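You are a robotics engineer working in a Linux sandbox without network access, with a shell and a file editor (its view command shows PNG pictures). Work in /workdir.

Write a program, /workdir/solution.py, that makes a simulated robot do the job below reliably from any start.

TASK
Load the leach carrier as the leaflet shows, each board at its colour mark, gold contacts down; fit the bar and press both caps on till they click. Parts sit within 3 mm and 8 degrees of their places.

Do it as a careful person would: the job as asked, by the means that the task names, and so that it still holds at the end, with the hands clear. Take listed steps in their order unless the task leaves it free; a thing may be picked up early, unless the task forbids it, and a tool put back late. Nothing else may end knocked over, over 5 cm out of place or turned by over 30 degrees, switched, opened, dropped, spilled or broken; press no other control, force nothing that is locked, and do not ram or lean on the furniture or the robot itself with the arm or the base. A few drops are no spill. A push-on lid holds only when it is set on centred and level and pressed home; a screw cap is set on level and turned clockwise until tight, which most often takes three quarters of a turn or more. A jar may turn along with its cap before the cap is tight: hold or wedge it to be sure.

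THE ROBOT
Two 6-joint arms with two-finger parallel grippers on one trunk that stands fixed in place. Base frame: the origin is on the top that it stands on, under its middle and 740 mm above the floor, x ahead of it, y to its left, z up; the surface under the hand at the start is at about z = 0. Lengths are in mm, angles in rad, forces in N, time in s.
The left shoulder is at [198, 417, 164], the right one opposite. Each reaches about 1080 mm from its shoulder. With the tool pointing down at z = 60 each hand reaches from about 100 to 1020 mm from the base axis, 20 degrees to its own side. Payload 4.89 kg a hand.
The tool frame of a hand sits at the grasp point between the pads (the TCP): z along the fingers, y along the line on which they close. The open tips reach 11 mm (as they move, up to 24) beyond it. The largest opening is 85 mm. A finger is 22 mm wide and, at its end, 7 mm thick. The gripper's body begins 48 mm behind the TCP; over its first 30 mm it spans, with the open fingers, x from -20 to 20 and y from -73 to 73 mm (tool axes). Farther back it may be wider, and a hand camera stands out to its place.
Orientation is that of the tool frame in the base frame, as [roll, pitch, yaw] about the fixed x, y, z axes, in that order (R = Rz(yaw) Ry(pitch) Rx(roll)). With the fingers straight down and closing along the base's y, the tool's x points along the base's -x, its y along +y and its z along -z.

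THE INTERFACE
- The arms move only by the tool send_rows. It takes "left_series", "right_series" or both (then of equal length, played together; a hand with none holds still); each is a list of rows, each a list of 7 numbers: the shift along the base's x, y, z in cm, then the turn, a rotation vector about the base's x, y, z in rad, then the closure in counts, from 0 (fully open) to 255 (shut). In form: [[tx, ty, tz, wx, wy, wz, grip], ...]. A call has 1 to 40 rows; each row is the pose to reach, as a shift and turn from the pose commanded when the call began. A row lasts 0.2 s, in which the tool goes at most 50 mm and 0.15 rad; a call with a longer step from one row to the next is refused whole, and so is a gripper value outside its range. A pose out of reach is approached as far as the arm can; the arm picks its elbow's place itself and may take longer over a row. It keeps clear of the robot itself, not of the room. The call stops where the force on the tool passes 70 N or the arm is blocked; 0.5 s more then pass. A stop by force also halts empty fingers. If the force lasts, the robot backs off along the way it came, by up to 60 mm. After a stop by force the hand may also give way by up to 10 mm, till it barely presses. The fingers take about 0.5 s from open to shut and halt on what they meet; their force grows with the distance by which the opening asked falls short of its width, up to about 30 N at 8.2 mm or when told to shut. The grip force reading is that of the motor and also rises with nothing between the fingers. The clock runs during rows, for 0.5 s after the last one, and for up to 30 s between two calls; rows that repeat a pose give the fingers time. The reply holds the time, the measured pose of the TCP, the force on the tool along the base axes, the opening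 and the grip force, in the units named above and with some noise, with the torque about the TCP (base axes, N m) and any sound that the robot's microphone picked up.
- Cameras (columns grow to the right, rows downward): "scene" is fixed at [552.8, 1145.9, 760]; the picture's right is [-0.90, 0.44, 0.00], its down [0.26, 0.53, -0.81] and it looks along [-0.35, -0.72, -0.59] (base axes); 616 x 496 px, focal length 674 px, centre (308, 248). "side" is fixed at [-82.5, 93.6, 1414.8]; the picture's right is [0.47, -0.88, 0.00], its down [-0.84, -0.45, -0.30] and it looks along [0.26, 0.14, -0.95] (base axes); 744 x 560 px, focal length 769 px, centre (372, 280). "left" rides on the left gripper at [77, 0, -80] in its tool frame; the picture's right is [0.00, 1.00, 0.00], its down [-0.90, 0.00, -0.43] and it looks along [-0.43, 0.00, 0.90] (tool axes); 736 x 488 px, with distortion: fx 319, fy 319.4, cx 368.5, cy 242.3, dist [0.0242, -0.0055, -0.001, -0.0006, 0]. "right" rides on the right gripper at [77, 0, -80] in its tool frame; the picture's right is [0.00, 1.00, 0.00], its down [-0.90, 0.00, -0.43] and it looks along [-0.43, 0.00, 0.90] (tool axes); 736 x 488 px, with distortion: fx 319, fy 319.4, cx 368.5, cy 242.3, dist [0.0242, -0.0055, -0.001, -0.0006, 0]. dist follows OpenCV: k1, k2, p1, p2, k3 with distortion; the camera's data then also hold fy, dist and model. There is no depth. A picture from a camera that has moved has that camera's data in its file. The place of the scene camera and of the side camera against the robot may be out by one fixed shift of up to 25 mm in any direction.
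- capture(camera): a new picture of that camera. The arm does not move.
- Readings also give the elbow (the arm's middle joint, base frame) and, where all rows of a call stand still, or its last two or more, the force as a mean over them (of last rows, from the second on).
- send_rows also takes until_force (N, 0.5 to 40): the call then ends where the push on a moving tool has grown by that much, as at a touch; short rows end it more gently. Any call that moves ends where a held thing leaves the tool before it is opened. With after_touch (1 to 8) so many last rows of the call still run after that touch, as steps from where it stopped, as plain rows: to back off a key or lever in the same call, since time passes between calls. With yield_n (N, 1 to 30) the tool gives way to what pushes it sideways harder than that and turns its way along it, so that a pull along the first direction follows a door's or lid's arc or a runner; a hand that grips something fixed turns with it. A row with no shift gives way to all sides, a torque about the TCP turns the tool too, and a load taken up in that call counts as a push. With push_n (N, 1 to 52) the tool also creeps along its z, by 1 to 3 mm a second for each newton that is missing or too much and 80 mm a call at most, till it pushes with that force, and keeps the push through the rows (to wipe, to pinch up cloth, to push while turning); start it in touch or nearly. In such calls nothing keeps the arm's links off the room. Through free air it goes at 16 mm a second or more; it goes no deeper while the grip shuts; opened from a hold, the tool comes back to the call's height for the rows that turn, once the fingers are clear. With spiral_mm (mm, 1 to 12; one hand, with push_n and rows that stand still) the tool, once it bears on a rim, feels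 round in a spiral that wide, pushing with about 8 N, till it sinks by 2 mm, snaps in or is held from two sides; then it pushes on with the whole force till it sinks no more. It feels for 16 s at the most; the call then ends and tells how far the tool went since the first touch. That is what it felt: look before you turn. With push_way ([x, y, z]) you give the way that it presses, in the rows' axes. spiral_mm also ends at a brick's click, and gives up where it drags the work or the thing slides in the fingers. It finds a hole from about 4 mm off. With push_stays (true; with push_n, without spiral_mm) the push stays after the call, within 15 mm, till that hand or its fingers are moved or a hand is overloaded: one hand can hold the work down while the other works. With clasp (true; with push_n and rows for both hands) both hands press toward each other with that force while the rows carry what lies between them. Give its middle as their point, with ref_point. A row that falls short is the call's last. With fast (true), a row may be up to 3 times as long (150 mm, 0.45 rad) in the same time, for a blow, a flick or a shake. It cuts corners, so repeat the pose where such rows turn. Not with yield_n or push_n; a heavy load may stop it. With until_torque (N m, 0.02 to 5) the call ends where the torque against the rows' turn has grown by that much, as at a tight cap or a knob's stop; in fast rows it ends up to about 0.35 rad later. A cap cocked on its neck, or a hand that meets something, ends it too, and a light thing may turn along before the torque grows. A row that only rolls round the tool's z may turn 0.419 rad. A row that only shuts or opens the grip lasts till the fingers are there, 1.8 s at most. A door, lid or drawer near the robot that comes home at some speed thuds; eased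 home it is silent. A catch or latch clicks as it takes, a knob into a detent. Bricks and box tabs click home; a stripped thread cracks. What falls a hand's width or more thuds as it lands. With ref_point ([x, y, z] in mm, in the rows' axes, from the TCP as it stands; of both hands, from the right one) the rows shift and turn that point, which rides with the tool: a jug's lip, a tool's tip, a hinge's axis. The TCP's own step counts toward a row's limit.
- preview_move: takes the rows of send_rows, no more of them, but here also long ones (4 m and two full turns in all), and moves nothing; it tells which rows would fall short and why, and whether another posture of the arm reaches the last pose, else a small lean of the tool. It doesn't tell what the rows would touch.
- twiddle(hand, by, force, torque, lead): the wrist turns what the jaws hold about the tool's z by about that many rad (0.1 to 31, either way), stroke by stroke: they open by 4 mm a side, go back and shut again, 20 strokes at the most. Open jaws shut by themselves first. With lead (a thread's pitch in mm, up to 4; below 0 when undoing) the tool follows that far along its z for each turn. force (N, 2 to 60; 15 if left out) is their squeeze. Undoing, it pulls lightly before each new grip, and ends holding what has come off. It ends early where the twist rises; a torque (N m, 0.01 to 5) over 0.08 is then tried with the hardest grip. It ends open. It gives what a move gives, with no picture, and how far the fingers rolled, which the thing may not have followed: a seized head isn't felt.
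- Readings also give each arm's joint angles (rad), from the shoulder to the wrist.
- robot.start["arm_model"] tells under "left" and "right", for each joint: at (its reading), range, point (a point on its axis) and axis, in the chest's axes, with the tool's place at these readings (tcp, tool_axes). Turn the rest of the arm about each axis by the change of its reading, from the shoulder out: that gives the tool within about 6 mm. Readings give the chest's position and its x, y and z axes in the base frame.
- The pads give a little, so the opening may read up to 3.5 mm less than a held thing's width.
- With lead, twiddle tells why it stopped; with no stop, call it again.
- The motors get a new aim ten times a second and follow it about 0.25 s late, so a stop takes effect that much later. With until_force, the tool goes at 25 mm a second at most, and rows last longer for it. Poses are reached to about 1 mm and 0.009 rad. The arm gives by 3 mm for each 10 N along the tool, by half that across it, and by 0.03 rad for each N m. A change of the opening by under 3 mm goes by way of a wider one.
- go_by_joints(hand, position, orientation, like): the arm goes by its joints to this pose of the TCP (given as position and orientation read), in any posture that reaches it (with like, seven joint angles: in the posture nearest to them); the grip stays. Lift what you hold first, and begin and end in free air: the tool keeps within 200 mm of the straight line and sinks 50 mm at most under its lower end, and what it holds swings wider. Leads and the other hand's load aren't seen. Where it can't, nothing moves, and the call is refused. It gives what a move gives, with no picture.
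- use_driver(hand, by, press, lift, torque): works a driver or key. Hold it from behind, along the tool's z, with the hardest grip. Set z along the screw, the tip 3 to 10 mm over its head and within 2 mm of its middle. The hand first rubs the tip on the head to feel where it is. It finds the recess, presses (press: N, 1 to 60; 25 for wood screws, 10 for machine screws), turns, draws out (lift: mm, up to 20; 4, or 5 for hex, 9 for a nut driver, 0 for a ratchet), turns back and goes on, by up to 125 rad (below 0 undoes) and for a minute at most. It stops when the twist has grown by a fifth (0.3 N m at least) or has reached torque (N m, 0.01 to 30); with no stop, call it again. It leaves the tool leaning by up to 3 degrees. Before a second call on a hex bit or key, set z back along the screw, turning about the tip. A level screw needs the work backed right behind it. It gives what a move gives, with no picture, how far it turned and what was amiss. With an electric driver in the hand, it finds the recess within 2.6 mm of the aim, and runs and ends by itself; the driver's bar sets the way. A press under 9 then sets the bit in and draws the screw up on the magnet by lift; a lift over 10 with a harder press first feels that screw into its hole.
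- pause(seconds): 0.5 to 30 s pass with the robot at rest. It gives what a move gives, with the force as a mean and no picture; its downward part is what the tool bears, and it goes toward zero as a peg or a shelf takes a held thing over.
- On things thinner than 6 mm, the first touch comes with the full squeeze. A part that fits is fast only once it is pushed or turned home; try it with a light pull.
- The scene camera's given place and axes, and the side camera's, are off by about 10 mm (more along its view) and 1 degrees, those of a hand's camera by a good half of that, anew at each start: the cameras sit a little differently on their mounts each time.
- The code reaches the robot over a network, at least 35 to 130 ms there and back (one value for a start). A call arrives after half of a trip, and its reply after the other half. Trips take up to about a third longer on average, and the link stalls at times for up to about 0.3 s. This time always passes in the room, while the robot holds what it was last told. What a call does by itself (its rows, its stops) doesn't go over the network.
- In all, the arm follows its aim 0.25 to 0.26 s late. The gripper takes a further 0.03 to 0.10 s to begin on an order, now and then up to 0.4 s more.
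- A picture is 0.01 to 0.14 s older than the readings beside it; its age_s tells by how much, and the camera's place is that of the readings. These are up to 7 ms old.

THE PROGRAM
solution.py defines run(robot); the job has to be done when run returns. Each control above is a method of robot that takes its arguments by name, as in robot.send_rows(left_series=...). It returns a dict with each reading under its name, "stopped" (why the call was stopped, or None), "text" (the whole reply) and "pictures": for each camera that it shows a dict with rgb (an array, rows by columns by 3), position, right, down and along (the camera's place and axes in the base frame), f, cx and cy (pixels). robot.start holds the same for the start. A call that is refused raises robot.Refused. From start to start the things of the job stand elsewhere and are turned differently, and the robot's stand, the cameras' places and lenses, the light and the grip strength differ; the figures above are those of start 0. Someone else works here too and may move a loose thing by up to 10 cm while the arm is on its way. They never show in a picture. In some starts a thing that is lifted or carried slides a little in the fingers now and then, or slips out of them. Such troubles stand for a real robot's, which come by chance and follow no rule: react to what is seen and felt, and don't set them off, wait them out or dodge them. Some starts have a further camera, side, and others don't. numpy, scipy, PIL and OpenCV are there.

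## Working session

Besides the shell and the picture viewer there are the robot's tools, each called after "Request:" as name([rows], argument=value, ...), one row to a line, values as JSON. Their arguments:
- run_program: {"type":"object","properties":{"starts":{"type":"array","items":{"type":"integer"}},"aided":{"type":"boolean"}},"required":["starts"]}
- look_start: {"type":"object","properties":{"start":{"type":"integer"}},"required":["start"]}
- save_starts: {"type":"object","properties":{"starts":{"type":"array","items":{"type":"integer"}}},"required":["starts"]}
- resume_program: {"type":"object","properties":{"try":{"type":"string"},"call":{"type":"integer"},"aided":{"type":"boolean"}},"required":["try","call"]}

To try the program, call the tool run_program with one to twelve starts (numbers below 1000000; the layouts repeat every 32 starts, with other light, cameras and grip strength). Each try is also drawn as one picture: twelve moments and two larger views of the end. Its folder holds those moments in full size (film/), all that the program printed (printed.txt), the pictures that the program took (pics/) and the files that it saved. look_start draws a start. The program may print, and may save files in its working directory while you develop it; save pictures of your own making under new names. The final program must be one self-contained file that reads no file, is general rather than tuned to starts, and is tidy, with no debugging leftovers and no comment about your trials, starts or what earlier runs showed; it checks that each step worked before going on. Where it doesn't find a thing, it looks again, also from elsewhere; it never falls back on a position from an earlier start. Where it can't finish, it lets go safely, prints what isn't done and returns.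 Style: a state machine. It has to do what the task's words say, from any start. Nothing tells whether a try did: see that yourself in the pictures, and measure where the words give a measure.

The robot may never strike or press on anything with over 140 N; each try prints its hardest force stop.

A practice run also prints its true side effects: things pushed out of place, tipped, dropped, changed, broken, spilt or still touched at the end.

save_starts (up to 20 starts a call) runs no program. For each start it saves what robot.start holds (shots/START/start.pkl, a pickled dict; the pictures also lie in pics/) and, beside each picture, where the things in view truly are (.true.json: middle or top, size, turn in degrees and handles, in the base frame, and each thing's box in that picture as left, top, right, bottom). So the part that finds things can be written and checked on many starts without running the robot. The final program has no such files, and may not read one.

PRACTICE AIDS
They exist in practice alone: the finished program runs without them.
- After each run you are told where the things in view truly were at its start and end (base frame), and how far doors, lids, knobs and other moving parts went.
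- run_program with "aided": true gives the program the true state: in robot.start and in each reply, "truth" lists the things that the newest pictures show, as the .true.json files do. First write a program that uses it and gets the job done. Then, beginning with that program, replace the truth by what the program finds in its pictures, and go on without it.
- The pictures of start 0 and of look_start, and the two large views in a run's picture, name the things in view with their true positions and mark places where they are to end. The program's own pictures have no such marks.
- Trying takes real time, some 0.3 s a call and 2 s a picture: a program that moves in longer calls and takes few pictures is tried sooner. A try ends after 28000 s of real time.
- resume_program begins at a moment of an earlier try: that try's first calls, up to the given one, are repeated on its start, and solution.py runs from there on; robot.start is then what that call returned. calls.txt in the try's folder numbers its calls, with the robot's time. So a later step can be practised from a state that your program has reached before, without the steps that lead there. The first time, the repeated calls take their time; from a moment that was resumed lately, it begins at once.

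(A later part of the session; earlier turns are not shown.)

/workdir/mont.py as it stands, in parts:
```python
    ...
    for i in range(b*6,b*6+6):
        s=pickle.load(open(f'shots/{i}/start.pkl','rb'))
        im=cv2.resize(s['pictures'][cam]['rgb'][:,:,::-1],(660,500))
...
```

View /workdir/v/m_side0.png

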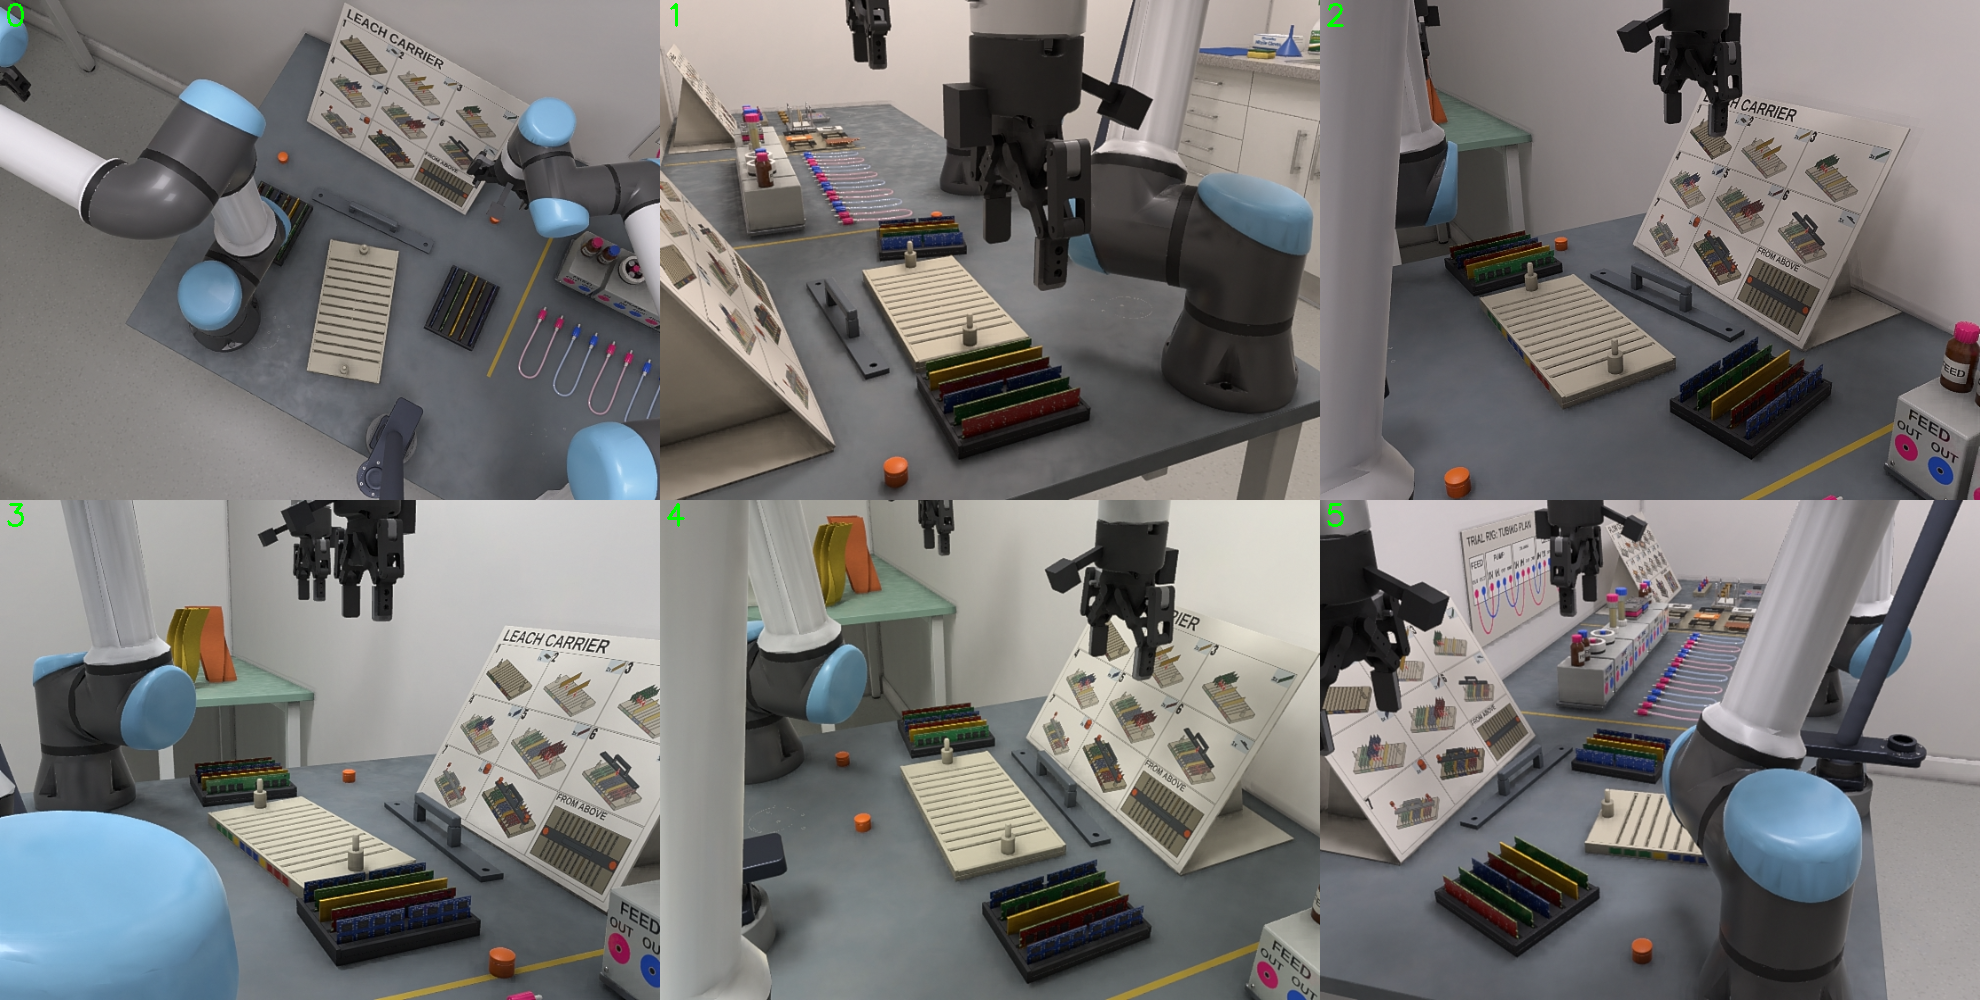

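View /workdir/v/m_scene0.png

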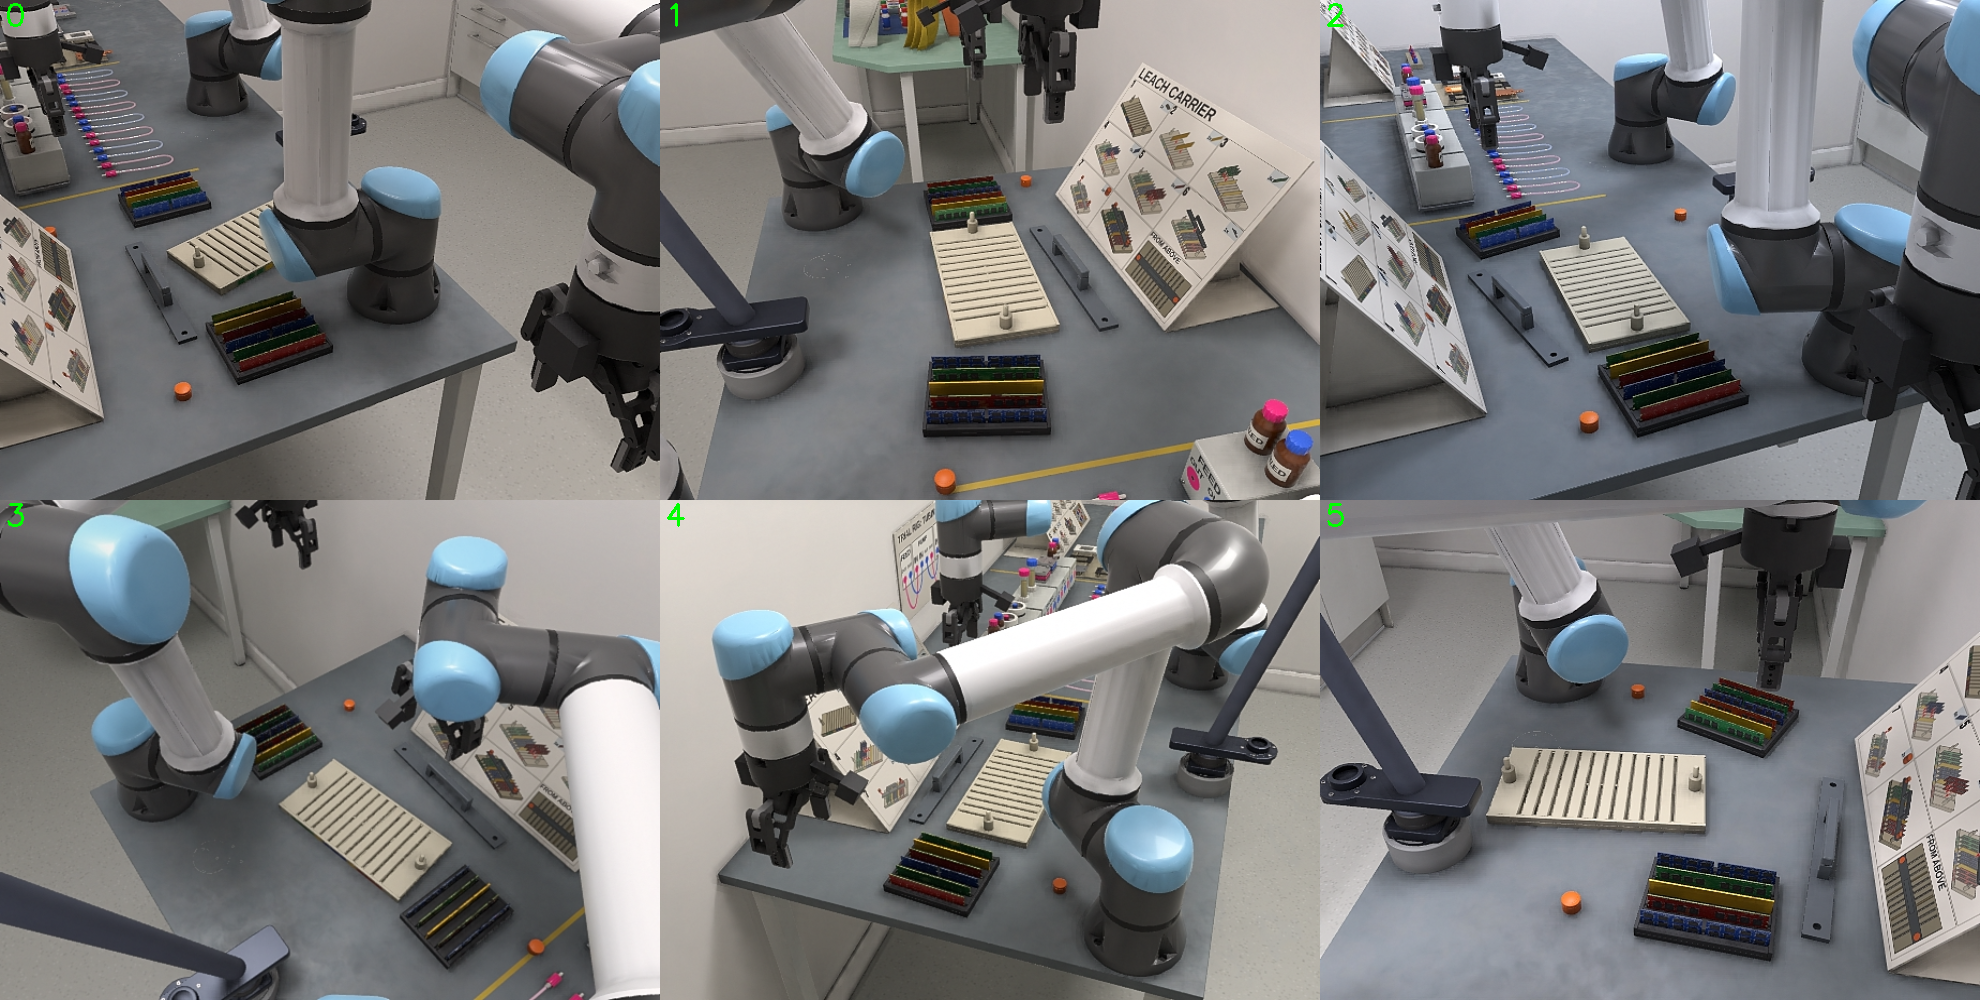

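```bash
cd /workdir; cat > solution.py <<'E'
import numpy as np, time
from scipy.spatial.transform import Rotation as Rot

def run(robot):
    st = dict(robot.start)
    print([k for k in st])
    print(st.get('truth'))
    def pose(h):
        return np.array(st[h+'_position']), Rot.from_euler('xyz', st[h+'_orientation'])
    def move(h, p, R, grip=0):
        p0, R0 = pose(h)
        d = np.array(p)-p0; w = (R*R0.inv()).as_rotvec()
        n = int(max(np.linalg.norm(d)/40, np.linalg.norm(w)/0.13))+1
        rows = [list(d*k/n/10)+list(w*k/n)+[grip] for k in range(1, n+1)]
        t=time.time()
        r = robot.send_rows(**{h+'_series': rows})
        print('move', p, time.time()-t, list(r['pictures']), r['stopped']); print(r['text'])
        st.update(r)
    down = Rot.from_euler('xyz', [np.pi, 0, np.pi])
    def look(h, cam, target, yaw=0):
        # tool pose such that the camera sits at cam and looks at target
        cam=np.array(cam,float); a=np.array(target,float)-cam; a/=np.linalg.norm(a)
        r=np.array([-np.sin(yaw),np.cos(yaw),0]); r-=a*(r@a); r/=np.linalg.norm(r)
        d=np.cross(a,r)
        C=np.array([r,d,a]).T
        T=np.array([[0,1,0],[-0.9025,0,-0.4307],[-0.4307,0,0.9025]]).T
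        R=Rot.from_matrix(C@T.T)
        move(h, cam-R.apply([77,0,-80]), R)
        t=time.time()
        c=robot.capture(camera=h); print('cap',time.time()-t, list(c))
    look('right',[330,130,330],[600,130,130])
    look('right',[400,60,270],[600,60,110])
    look('right',[400,200,270],[600,200,110])
    look('right',[310,130,260],[330,130,0])
    look('right',[150,130,190],[260,130,10])
    look('right',[240,-110,200],[280,-110,20])
    look('right',[280,-200,170],[280,-110,20],np.pi/2)
    look('right',[420,120,250],[460,120,0],0)
E
```

```text
(no output)
```

Request:
run_program(starts=[1], aided=true)

```text
start 1: the program ran to its end; ended at 17 s after 16 calls; force stops 0; side effects: none; picture: runs/003_start1/film.png
truly, at the start (base frame, mm): leach carrier middle [328.0, 133.0, 29.0], turned -89.0 degrees; green desktop board middle [331.0, 401.0, 23.0], turned 1.0 degrees; green desktop board middle [333.0, 313.0, 23.0], turned 1.0 degrees; green desktop board middle [283.0, -88.0, 23.0], turned -11.0 degrees; yellow divider middle [332.0, 335.0, 23.0], turned 1.0 degrees; blue laptop board middle [295.0, 378.0, 23.0], turned 1.0 degrees; blue laptop board middle [367.0, 380.0, 23.0], turned 1.0 degrees; blue laptop board middle [252.0, -60.0, 23.0], turned -11.0 degrees; blue laptop board middle [323.0, -73.0, 23.0], turned -11.0 degrees; blue laptop board middle [236.0, -147.0, 23.0], turned -11.0 degrees; blue laptop board middle [306.0, -160.0, 23.0], turned -11.0 degrees; yellow divider middle [279.0, -110.0, 23.0], turned -11.0 degrees; red desktop board middle [330.0, 423.0, 23.0], turned 1.0 degrees; red desktop board middle [332.0, 357.0, 23.0], turned 1.0 degrees; red desktop board middle [275.0, -132.0, 23.0],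 turned -11.0 degrees; grey clamp bar middle [460.0, 123.0, 24.0], turned -84.0 degrees
truly, at the end (base frame, mm): leach carrier middle [328.0, 133.0, 29.0], turned -89.0 degrees; green desktop board middle [331.0, 401.0, 23.0], turned 1.0 degrees; green desktop board middle [333.0, 313.0, 23.0], turned 1.0 degrees; green desktop board middle [283.0, -88.0, 23.0], turned -11.0 degrees; yellow divider middle [332.0, 335.0, 23.0], turned 1.0 degrees; blue laptop board middle [295.0, 378.0, 23.0], turned 1.0 degrees; blue laptop board middle [367.0, 380.0, 23.0], turned 1.0 degrees; blue laptop board middle [252.0, -60.0, 23.0], turned -11.0 degrees; blue laptop board middle [323.0, -73.0, 23.0], turned -11.0 degrees; blue laptop board middle [236.0, -147.0, 23.0], turned -11.0 degrees; blue laptop board middle [306.0, -160.0, 23.0], turned -11.0 degrees; yellow divider middle [279.0, -110.0, 23.0], turned -11.0 degrees; red desktop board middle [330.0, 423.0, 23.0], turned 1.0 degrees; red desktop board middle [332.0, 357.0, 23.0], turned 1.0 degrees; red desktop board middle [275.0, -132.0, 23.0], turned -11.0 degrees; grey clamp bar middle [460.0, 123.0, 24.0], turned -84.0 degrees
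: 85.2
left_finger_force: 0.1
left_joint angles: [-0.686, -0.459, 0.0, 2.182, 1.723, 1.571, -0.686]
left_elbow: [-80.7, 295.2, 545.9]
right_position: [297.9, -109.7, 105.4]
right_orientation: [3.133, -0.225, -3.135]
right_force: [0.1, 0.8, -0.1]
right_ft_torque: [0.0, 0.02, -0.01]
right_finger_gap: 85.2
right_finger_force: 0.0
right_joint angles: [0.492, -0.031, 0.0, 2.224, 1.997, 1.459, 0.475]
right_elbow: [43.8, -420.1, 589.6]
right joints allow a turn about the tool's z of: [2.443, -3.491]
chest position: [0.0, -0.2, 164.0]
chest axes: [[1.0, 0.0, 0.0], [0.0, 1.0, 0.0], [0.0, 0.0, 1.0]]
cap 0.847186803817749 ['stopped', 'text', 'taken', 'truth', 'pictures']
move [ 280.         -115.74752292   97.67766524] 1.2224669456481934 [] None
clock: 13.3
left_position: [376.7, 505.7, 243.8]
left_orientation: [-3.141, 0.0, 3.141]
left_force: [0.4, -0.7, -0.4]
left_ft_torque: [0.01, -0.01, -0.01]
left_finger_gap: 85.2
left_finger_force: 0.0
left_joint angles: [-0.686, -0.459, 0.0, 2.182, 1.723, 1.571, -0.684]
left_elbow: [-80.0, 296.3, 546.5]
right_position: [279.9, -115.6, 98.2]
right_orientation: [-3.136, 0.091, -1.574]
right_force: [0.2, -0.3, -0.5]
right_ft_torque: [-0.03, -0.01, 0.03]
right_finger_gap: 85.2
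right_finger_force: 0.0
right_joint angles: [0.527, -0.169, 0.0, 2.428, 2.309, 1.496, -1.038]
right_elbow: [-6.3, -449.8, 582.4]
right joints allow a turn about the tool's z of: [4.014, -1.92]
chest position: [0.0, -0.2, 164.0]
chest axes: [[1.0, 0.0, 0.0], [0.0, 1.0, 0.0], [0.0, 0.0, 1.0]]
cap 0.8986549377441406 ['stopped', 'text', 'taken', 'truth', 'pictures']
move [471.24267302 120.         151.49523635] 1.1527352333068848 [] None
clock: 16.5
left_position: [376.7, 505.7, 243.9]
left_orientation: [-3.141, 0.0, 3.141]
left_force: [-0.6, 0.1, -0.1]
left_ft_torque: [-0.01, -0.03, 0.02]
left_finger_gap: 85.2
left_finger_force: 0.0
left_joint angles: [-0.684, -0.459, 0.0, 2.182, 1.723, 1.571, -0.684]
left_elbow: [-80.0, 296.3, 546.5]
right_position: [471.3, 122.2, 151.9]
right_orientation: [-3.14, -0.286, -3.14]
right_force: [0.5, 0.5, 0.4]
right_ft_torque: [-0.01, -0.02, -0.02]
right_finger_gap: 85.2
right_finger_force: 0.0
right_joint angles: [0.661, 0.595, 0.0, 1.258, 1.623, 1.398, 0.639]
right_elbow: [245.5, -265.3, 519.6]
right joints allow a turn about the tool's z of: [2.269, -3.665]
chest position: [0.0, -0.2, 164.0]
chest axes: [[1.0, 0.0, 0.0], [0.0, 1.0, 0.0], [0.0, 0.0, 1.0]]
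cap 0.8054471015930176 ['stopped', 'text', 'taken', 'truth', 'pictures']
```

```bash
cd /workdir; ls runs/003_start1 runs/003_start1/pics; cat runs/003_start1/calls.txt | cut -c1-200; head -c 1500 runs/003_start1/printed.txt; grep -n "^move" runs/003_start1/printed.txt
```

```text
runs/003_start1:
calls.txt
film
film.png
pics
printed.txt
solution.py

runs/003_start1/pics:
000_left.json
000_left.png
000_right.json
000_right.png
000_scene.json
000_scene.png
000_side.json
000_side.png
002_right.json
002_right.png
004_right.json
004_right.png
006_right.json
006_right.png
009_right.json
009_right.png
011_right.json
011_right.png
013_right.json
013_right.png
016_right.json
016_right.png
018_right.json
018_right.png
1 1.6 s send_rows
2 1.7 s capture
3 2.9 s send_rows
4 2.9 s capture
5 4.3 s send_rows
6 4.3 s capture
7 6.3 s send_rows
8 6.6 s capture
9 8.0 s send_rows
10 8.0 s capture
11 10.0 s send_rows
12 10.0 s capture
13 13.3 s send_rows
14 13.3 s capture
15 16.5 s send_rows
16 16.6 s capture
['stopped', 'text', 'clock', 'left_position', 'left_orientation', 'left_force', 'left_ft_torque', 'left_finger_gap', 'left_finger_force', 'left_joint angles', 'left_elbow', 'right_position', 'right_orientation', 'right_force', 'right_ft_torque', 'right_finger_gap', 'right_finger_force', 'right_joint angles', 'right_elbow', 'chest position', 'chest axes', 'truth', 'pictures', 'arm_model']
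[{'name': 'leach carrier', 'centre': [328.0, 133.0, 29.0], 'size': [285.0, 150.0, 58.0], 'yaw': -89.0, 'tilt': 0, 'foot_top_z': [0.0, 58.0]}, {'name': 'green desktop board', 'centre': [331.0, 401.0, 23.0], 'size': [133.0, 2.0, 30.0], 'yaw': 1.0, 'tilt': 0, 'foot_top_z': [8.0, 38.0]}, {'name': 'green desktop board', 'centre': [333.0, 313.0, 23.0], 'size': [133.0, 2.0, 30.0], 'yaw': 1.0, 'tilt': 0, 'foot_top_z': [8.0, 38.0]}, {'name': 'green desktop board', 'centre': [283.0, -88.0, 23.0], 'size': [133.0, 2.0, 30.0], 'yaw': -11.0, 'tilt': 0, 'foot_top_z': [8.0, 38.0]}, {'name': 'yellow divider', 'centre': [332.0, 335.0, 23.0], 'size': [140.0, 2.0, 30.0], 'yaw': 1.0, 'tilt': 0, 'foot_top_z': [8.0, 38.0]}, {'name': 'blue laptop board', 'centre': [295.0, 378.0, 23.0], 'size': [68.0, 2.0, 30.0], 'yaw': 1.0, 'tilt': 0, 'foot_top_z': [8.0, 38.0]}, {'name': 'blue laptop board', 'centre': [367.0, 380.0, 23.0], 'size': [68.0, 2.0, 30.0], 'yaw': 1.0, 'tilt': 0, 'foot_top_z': [8.0, 38.0]}, {'name': 'blue laptop board', 'centre': [252.0, -60.0, 23.0], 'size': [68.0, 2.0, 30.0], 'yaw': -11.0, 'tilt': 0, 'foo3:move [435.52018632 130.         295.43860131] 0.8328361511230469 [] None
25:move [504.16209454  60.         231.53887597] 0.5501728057861328 [] None
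47:move [504.16209454 200.         231.53887597] 0.6343770027160645 [] None
69:move [353.01407038 130.         157.63404009] 1.1552152633666992 [] None
91:move [234.83766106 130.         118.36501367] 1.0407664775848389 [] None
113:move [ 297.05852029 -110.          104.74599608] 0.9102334976196289 [] None
135:move [ 280.         -115.74752292   97.67766524] 1.2224669456481934 [] None
157:move [471.24267302 120.         151.49523635] 1.1527352333068848 [] None
```

View /workdir/runs/003_start1/pics/002_right.png

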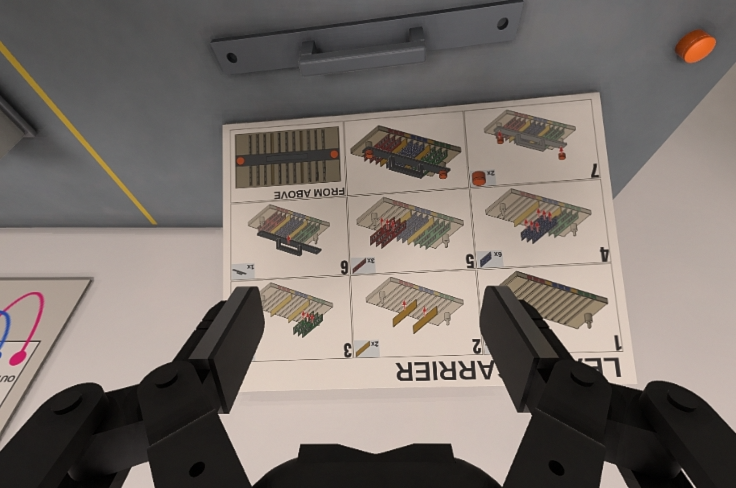

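```bash
cd /workdir; python3 -c "
import cv2,numpy as np
a=[cv2.resize(cv2.imread(f'runs/003_start1/pics/{n}_right.png')[::-1,::-1][130:],None,fx=2,fy=2,interpolation=cv2.INTER_CUBIC) for n in ['004','006']]
cv2.imwrite('v/a.png',np.vstack(a))
"
```

```text
(no output)
```

View /workdir/v/a.png

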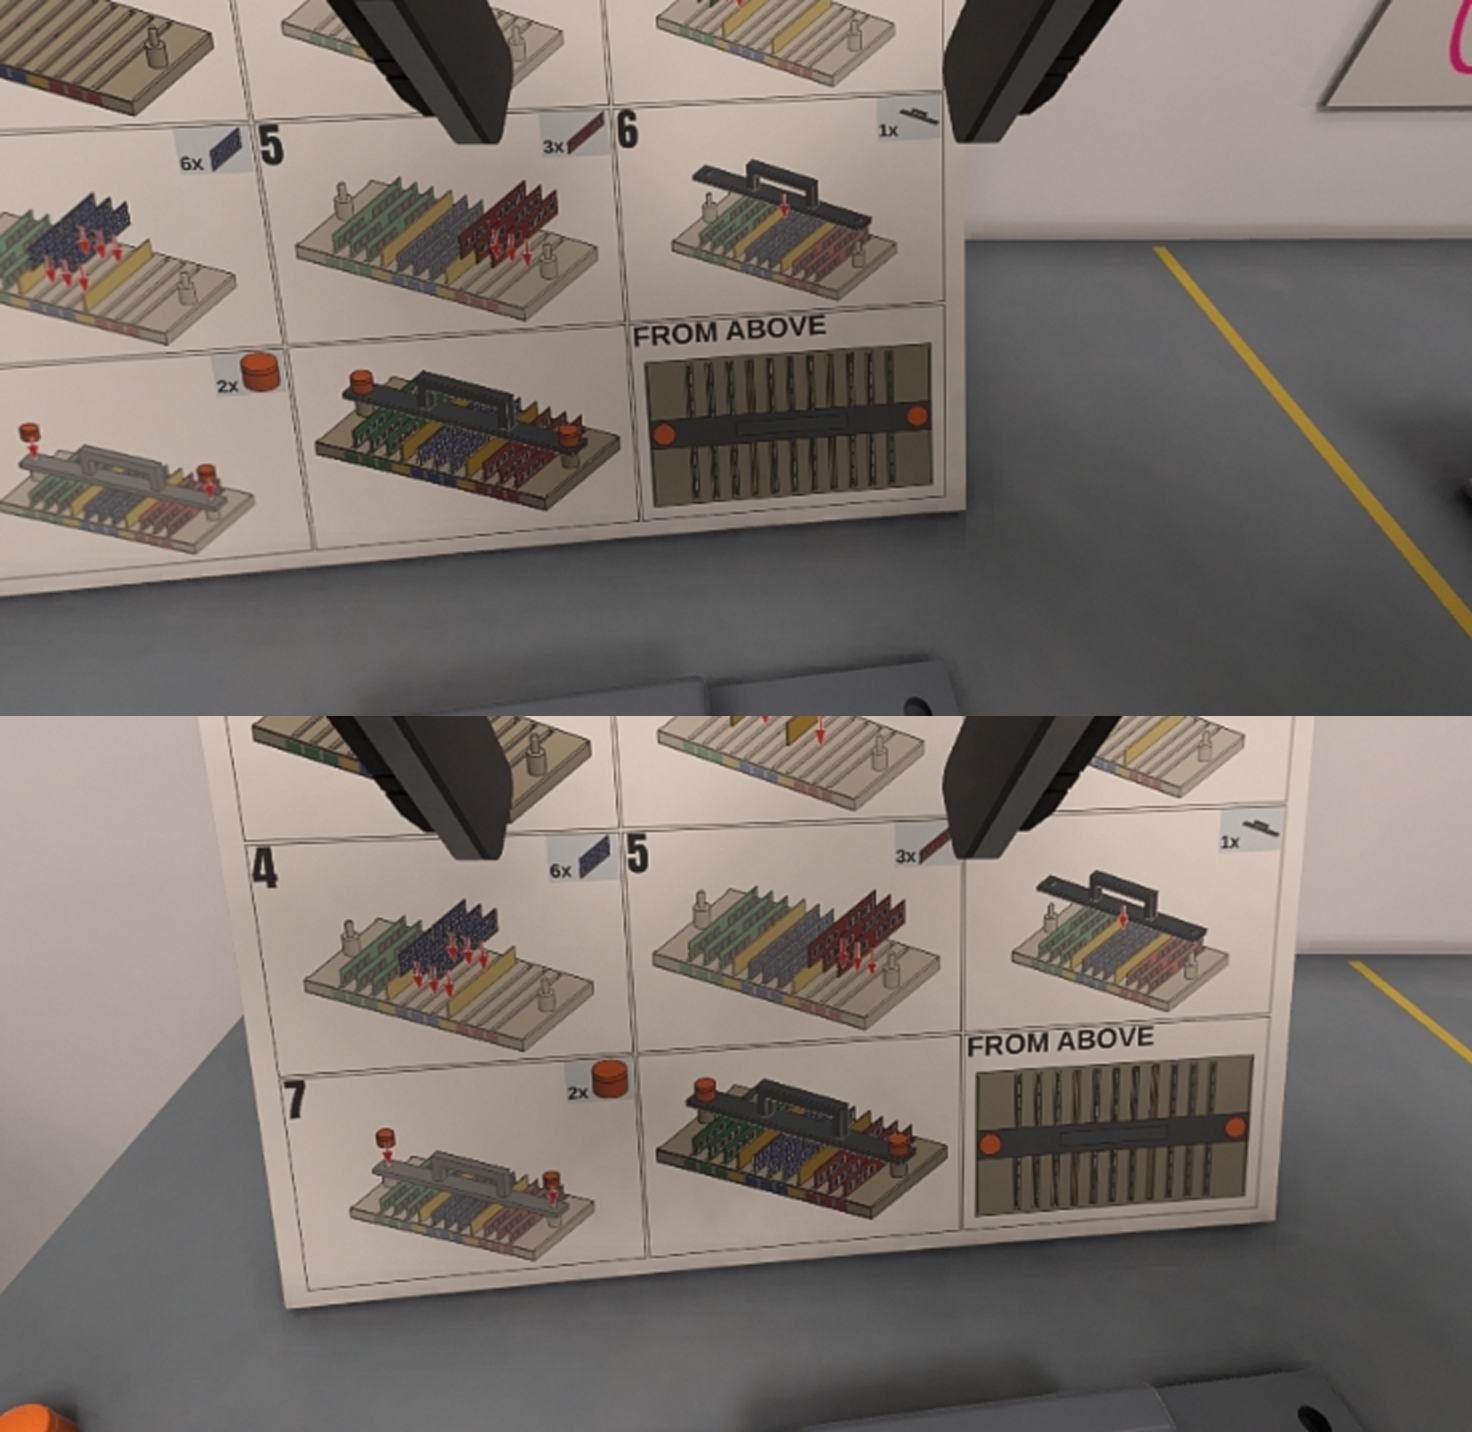

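```bash
cd /workdir; python3 -c "
import cv2,numpy as np
a=[cv2.resize(cv2.imread(f'runs/003_start1/pics/{n}_right.png')[:400],None,fx=2,fy=2,interpolation=cv2.INTER_CUBIC) for n in ['009','011']]
cv2.imwrite('v/a.png',np.vstack(a))
a=[cv2.resize(cv2.imread(f'runs/003_start1/pics/{n}_right.png')[60:400,150:600],None,fx=2.5,fy=2.5,interpolation=cv2.INTER_CUBIC) for n in ['013','016']]
cv2.imwrite('v/b.png',np.vstack(a))
"
```

```text
(no output)
```

View /workdir/v/a.png

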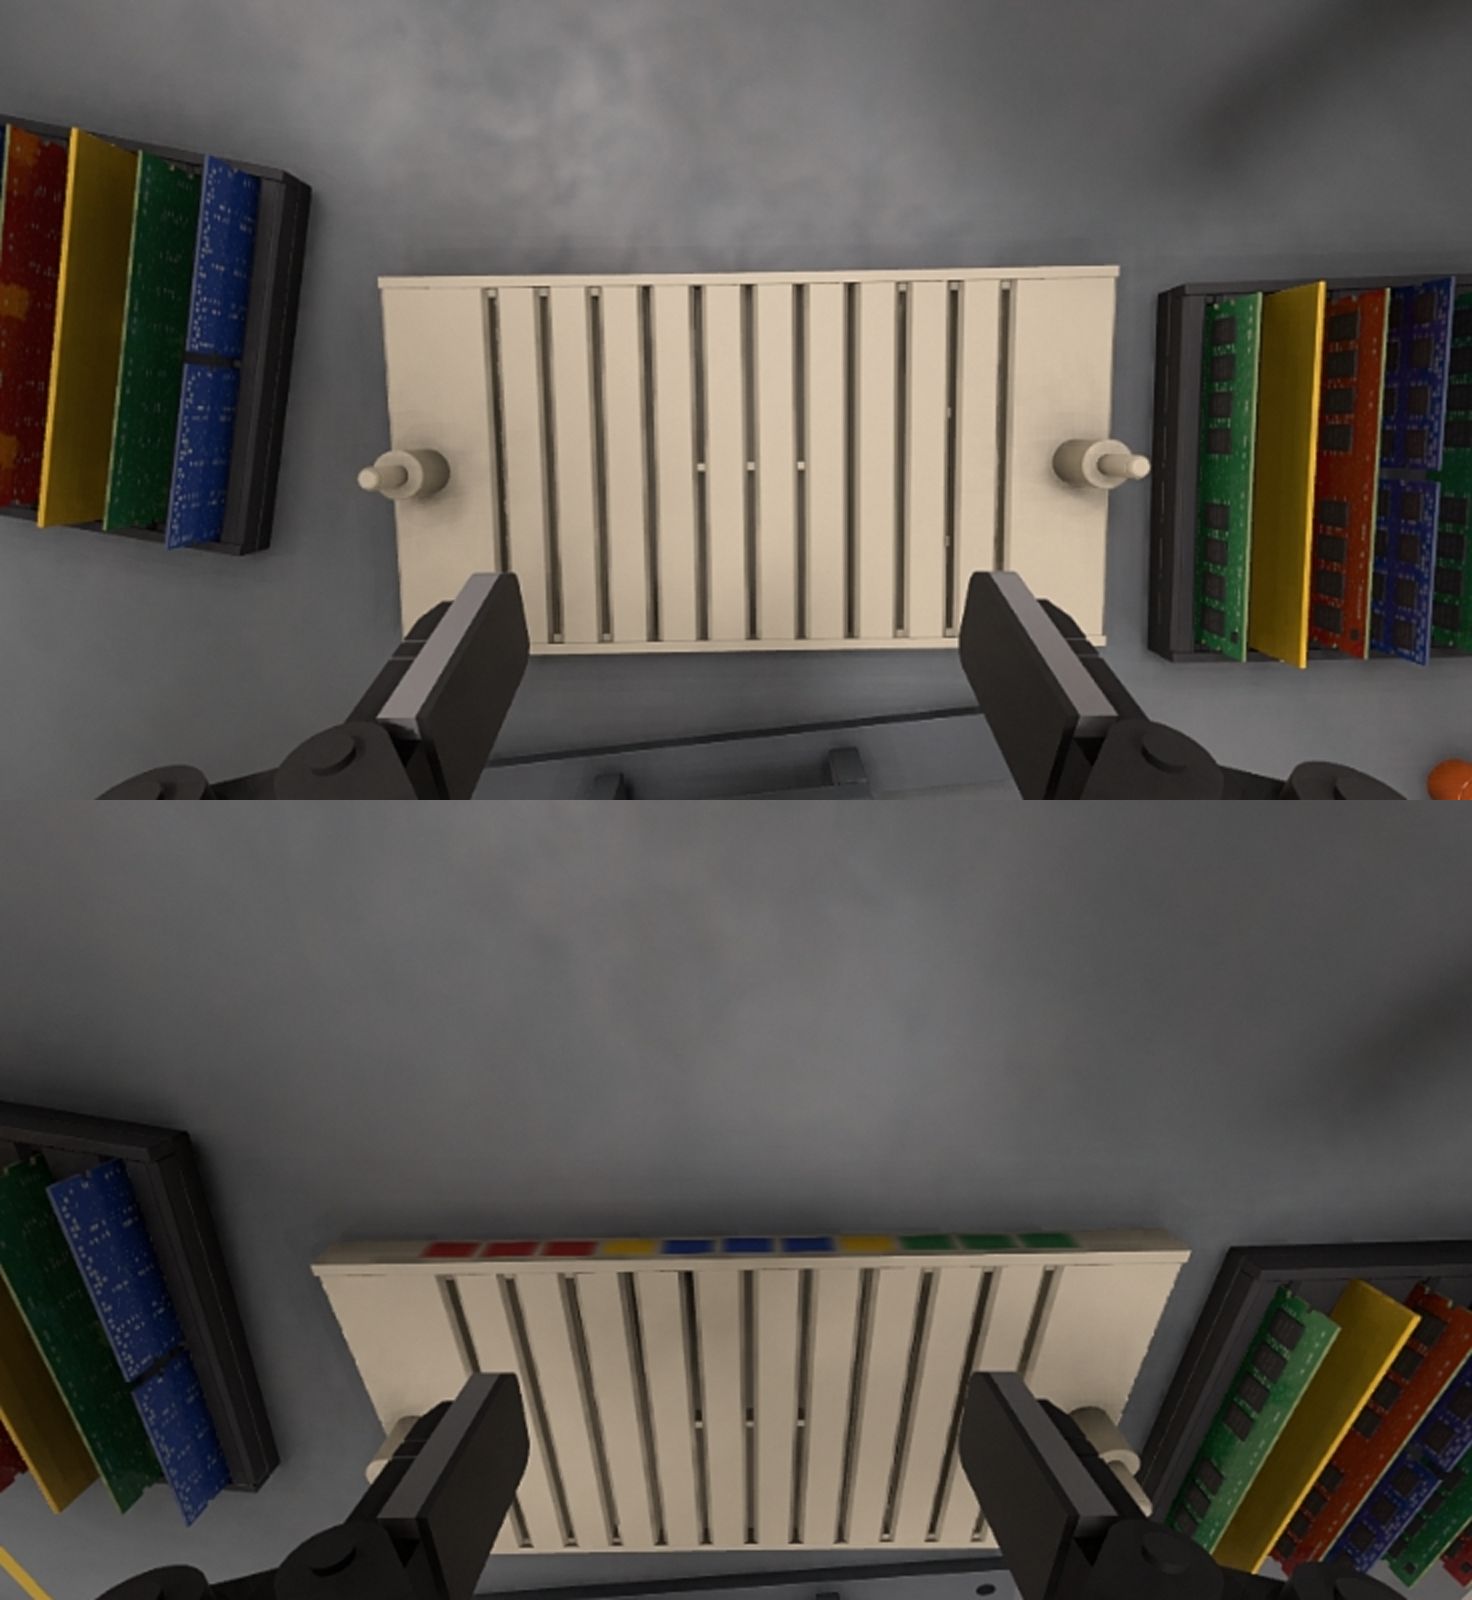

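View /workdir/v/b.png

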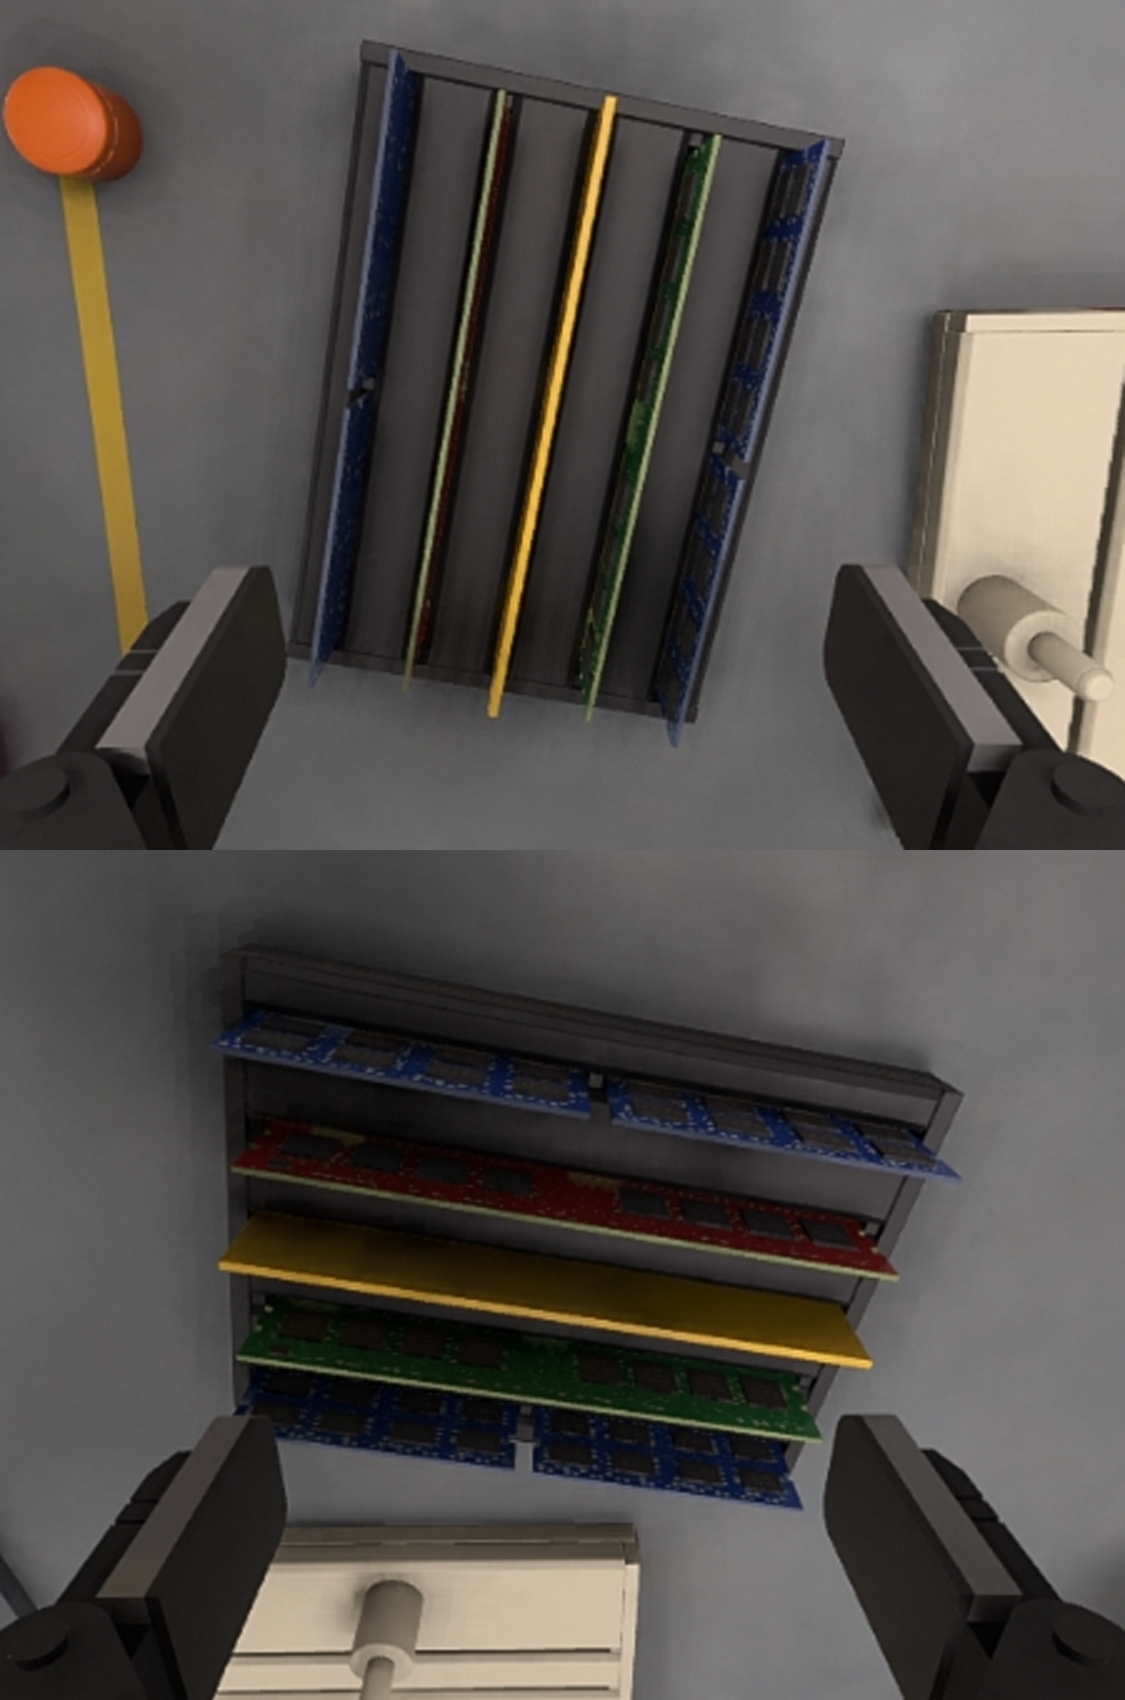

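```bash
cd /workdir; cat > survey2.py <<'E'
import pickle, json, glob, numpy as np
from PIL import Image
out={}
for i in range(32):
    th={}
    for f in glob.glob(f'shots/{i}/pics/*.true.json'):
        for t in json.load(open(f))['things']:
            th[(t['name'],tuple(t['centre']))]=t
    T=list(th.values())
    out[i]=T
    s=''
    for d in sorted([t for t in T if 'divider' in t['name']],key=lambda t:t['centre'][1]):
        a=np.radians(d['yaw']); c=np.array(d['centre'][:2])
        L=[]
        for t in T:
            if 'board' in t['name'] or 'divider' in t['name']:
                q=np.array(t['centre'][:2])-c
                u=q@[np.cos(a),np.sin(a)]; v=q@[-np.sin(a),np.cos(a)]
                if np.hypot(u,v)<120: L.append((round(v/22),round(u/36),t['name'][0].upper()+('' if t['yaw']==d['yaw'] and t['tilt']==0 and t['centre'][2]==23 else f"({t['yaw']-d['yaw']},{t['tilt']})")))
        s+=' | '+' '.join(f'{v}{n}' for v,u,n in sorted(L))
    print(i,s)
json.dump(out,open('truths.json','w'))
E
python3 survey2.py
```

```text
0  | -2B -2B -1R 0Y 1G 2B 2B | -1G 0Y 1R 2B 2B 3G 4R
1  | -2B -2B -1R 0Y 1G 2B 2B | -1G 0Y 1R 2B 2B 3G 4R
2  | -2B -2B -1R 0Y 1G 2B 2B | -1G 0Y 1R 2B 2B 3G 4R
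3  | -2B -2B -1R 0Y 1G 2B 2B | -1G 0Y 1R 2B 2B 3G 4R
4  | -2B -2B -1R 0Y 1G 2B 2B | -1G 0Y 1R 2B 2B 3G 4R
5  | -2B -2B -1R 0Y 1G 2B 2B | -1G 0Y 1R 2B 2B 3G 4R
6  | -2B -2B -1R 0Y 1G 2B 2B | -1G 0Y 1R 2B 2B 3G 4R
7  | -2B -2B -1R 0Y 1G 2B 2B | -1G 0Y 1R 2B 2B 3G 4R
8  | -2B -2B -1R 0Y 1G 2B 2B | -1G 0Y 1R 2B 2B 3G 4R
9  | -2B -2B -1R 0Y 1G 2B 2B | -1G 0Y 1R 2B 2B 3G 4R
10  | -2B -2B -1R 0Y 1G 2B 2B | -1G 0Y 1R 2B 2B 3G 4R
11  | -2B -2B -1R 0Y 1G 2B 2B | -1G 0Y 1R 2B 2B 3G 4R
12  | -2B -2B -1R 0Y 1G 2B 2B | -1G 0Y 1R 2B 2B 3G 4R
13  | -2B -2B -1R 0Y 1G 2B 2B | -1G 0Y 1R 2B 2B 3G 4R
14  | -2B -2B -1R 0Y 1G 2B 2B | -1G 0Y 1R 2B 2B 3G 4R
15  | -2B -2B -1R 0Y 1G 2B 2B | -1G 0Y 1R 2B 2B 3G 4R
16  | -2B -2B -1R 0Y 1G 2B 2B | -1G 0Y 1R 2B 2B 3G 4R
17  | -2B -2B -1R 0Y 1G 2B 2B | -1G 0Y 1R 2B 2B 3G 4R
18  | -2B -2B -1R 0Y 1G 2B 2B | -1G 0Y 1R 2B 2B 3G 4R
19  | -2B -2B -1R 0Y 1G 2B 2B | -1G 0Y 1R 2B 2B 3G 4R
20  | -2B -2B -1R 0Y 1G 2B 2B | -1G 0Y 1R 2B 2B 3G 4R
21  | -2B -2B -1R 0Y 1G 2B 2B | -1G 0Y 1R 2B 2B 3G 4R
22  | -2B -2B -1R 0Y 1G 2B 2B | -1G 0Y 1R 2B 2B 3G 4R
23  | -2B -2B -1R 0Y 1G 2B 2B | -1G 0Y 1R 2B 2B 3G 4R
24  | -2B -2B -1R 0Y 1G 2B 2B | -1G 0Y 1R 2B 2B 3G 4R
25  | -2B -2B -1R 0Y 1G 2B 2B | -1G 0Y 1R 2B 2B 3G 4R
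26  | -2B -2B -1R 0Y 1G 2B 2B | -1G 0Y 1R 2B 2B 3G 4R
27  | -2B -2B -1R 0Y 1G 2B 2B | -1G 0Y 1R 2B 2B 3G 4R
28  | -2B -2B -1R 0Y 1G 2B 2B | -1G 0Y 1R 2B 2B 3G 4R
29  | -2B -2B -1R 0Y 1G 2B 2B | -1G 0Y 1R 2B 2B 3G 4R
30  | -2B -2B -1R 0Y 1G 2B 2B | -1G 0Y 1R 2B 2B 3G 4R
31  | -2B -2B -1R 0Y 1G 2B 2B | -1G 0Y 1R 2B 2B 3G 4R
```

Request:
look_start(start=5)

```text
clock: 0.0
left_position: [427.5, 485.9, 296.0]
left_orientation: [3.141, 0.0, -3.142]
left_force: [0.7, 1.0, -0.1]
left_ft_torque: [0.0, -0.02, 0.02]
left_finger_gap: 85.0
left_finger_force: 0.0
left_joint angles: [-0.545, -0.342, 0.0, 1.979, 1.639, 1.571, -0.545]
left_elbow: [-58.2, 341.4, 565.2]
right_position: [385.9, 44.0, 300.2]
right_orientation: [-3.142, 0.0, -3.141]
right_force: [-0.3, -0.1, -0.3]
right_ft_torque: [0.0, -0.01, 0.0]
right_finger_gap: 85.3
right_finger_force: 0.1
right_joint angles: [0.719, 0.145, 0.0, 1.534, 1.681, 1.571, 0.719]
right_elbow: [98.8, -374.6, 585.4]
chest position: [-0.0, -0.1, 164.0]
chest axes: [[1.0, 0.0, 0.0], [0.0, 1.0, 0.0], [0.0, 0.0, 1.0]]
pictures: runs/004_start5/pics/000_scene.png, runs/004_start5/pics/000_right.png, runs/004_start5/pics/000_left.png, runs/004_start5/pics/000_side.png
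```

```bash
cd /workdir; cat > top.py <<'E'
import pickle, json, numpy as np, cv2
def proj(p,P):
    d=P-np.array(p['position'])
    z=d@np.array(p['along']); x=d@np.array(p['right'])/z; y=d@np.array(p['down'])/z
    if 'dist' in p:
        k1,k2,p1,p2,k3=p['dist']; r2=x*x+y*y; g=1+k1*r2+k2*r2*r2+k3*r2**3
        x,y=x*g+2*p1*x*y+p2*(r2+2*x*x), y*g+p1*(r2+2*y*y)+2*p2*x*y
    return np.where(z>0,p['cx']+p['f']*x,-1), np.where(z>0,p['cy']+p.get('fy',p['f'])*y,-1)
if __name__=='__main__':
  T=json.load(open('truths.json'))
  caps={}
  ims=[]
  for i in range(32):
    s=pickle.load(open(f'shots/{i}/start.pkl','rb'))
    xs=np.arange(700,-100,-2.5); ys=np.arange(700,-450,-2.5)
    X,Y=np.meshgrid(xs,ys,indexing='ij')
    im=np.full(X.shape+(3,),60,np.uint8)
    px=lambda x,y:(int((700-y)/2.5),int((700-x)/2.5))
    for t in T[str(i)]:
        a=np.radians(t['yaw']); c=np.array(t['centre'][:2]); u=np.array([np.cos(a),np.sin(a)]); v=np.array([-u[1],u[0]])
        pts=np.array([px(*(c+u*sx*t['size'][0]/2+v*sy*t['size'][1]/2)) for sx,sy in [(1,1),(1,-1),(-1,-1),(-1,1)]])
        col={'l':(200,220,230),'r':(0,0,255),'b':(255,80,0),'y':(0,255,255),'g':(0,200,0)}[t['name'][0]]
        if 'bar' in t['name']: col=(150,150,150)
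        cv2.polylines(im,[pts],True,col,1)
        if t['name'][0]=='l': cv2.line(im,tuple(pts[1]),tuple(pts[2]),(255,0,255),2)
    for cam,p in s['pictures'].items():
        hsv=cv2.cvtColor(p['rgb'],cv2.COLOR_RGB2HSV)
        m=((hsv[...,0]>=4)&(hsv[...,0]<=14)&(hsv[...,1]>150)&(hsv[...,2]>120)).astype(np.uint8)
        n,l,st,ce=cv2.connectedComponentsWithStats(m)
        for k in range(1,n):
            d=np.array(p['along'])+(ce[k][0]-p['cx'])/p['f']*np.array(p['right'])+(ce[k][1]-p['cy'])/p['f']*np.array(p['down'])
            tt=(12-p['position'][2])/d[2]; q=p['position']+tt*d
            A=st[k][4]*(tt/p['f'])**2
            if tt>0 and 200<A<900: cv2.circle(im,px(q[0],q[1]),5,(0,128,255),1)
    for y in (420,-420): cv2.circle(im,px(60,y),30,(255,200,150),1)
    cv2.circle(im,px(0,0),3,(255,255,255),1)
    cv2.putText(im,str(i),(5,25),0,1,(0,255,0),2)
    ims.append(im)
  for b in range(2):
    cv2.imwrite(f'v/top{b}.png',np.vstack([np.hstack(ims[b*16+k*4:b*16+k*4+4]) for k in range(4)]))
E
python3 top.py
```

```text
(no output)
```

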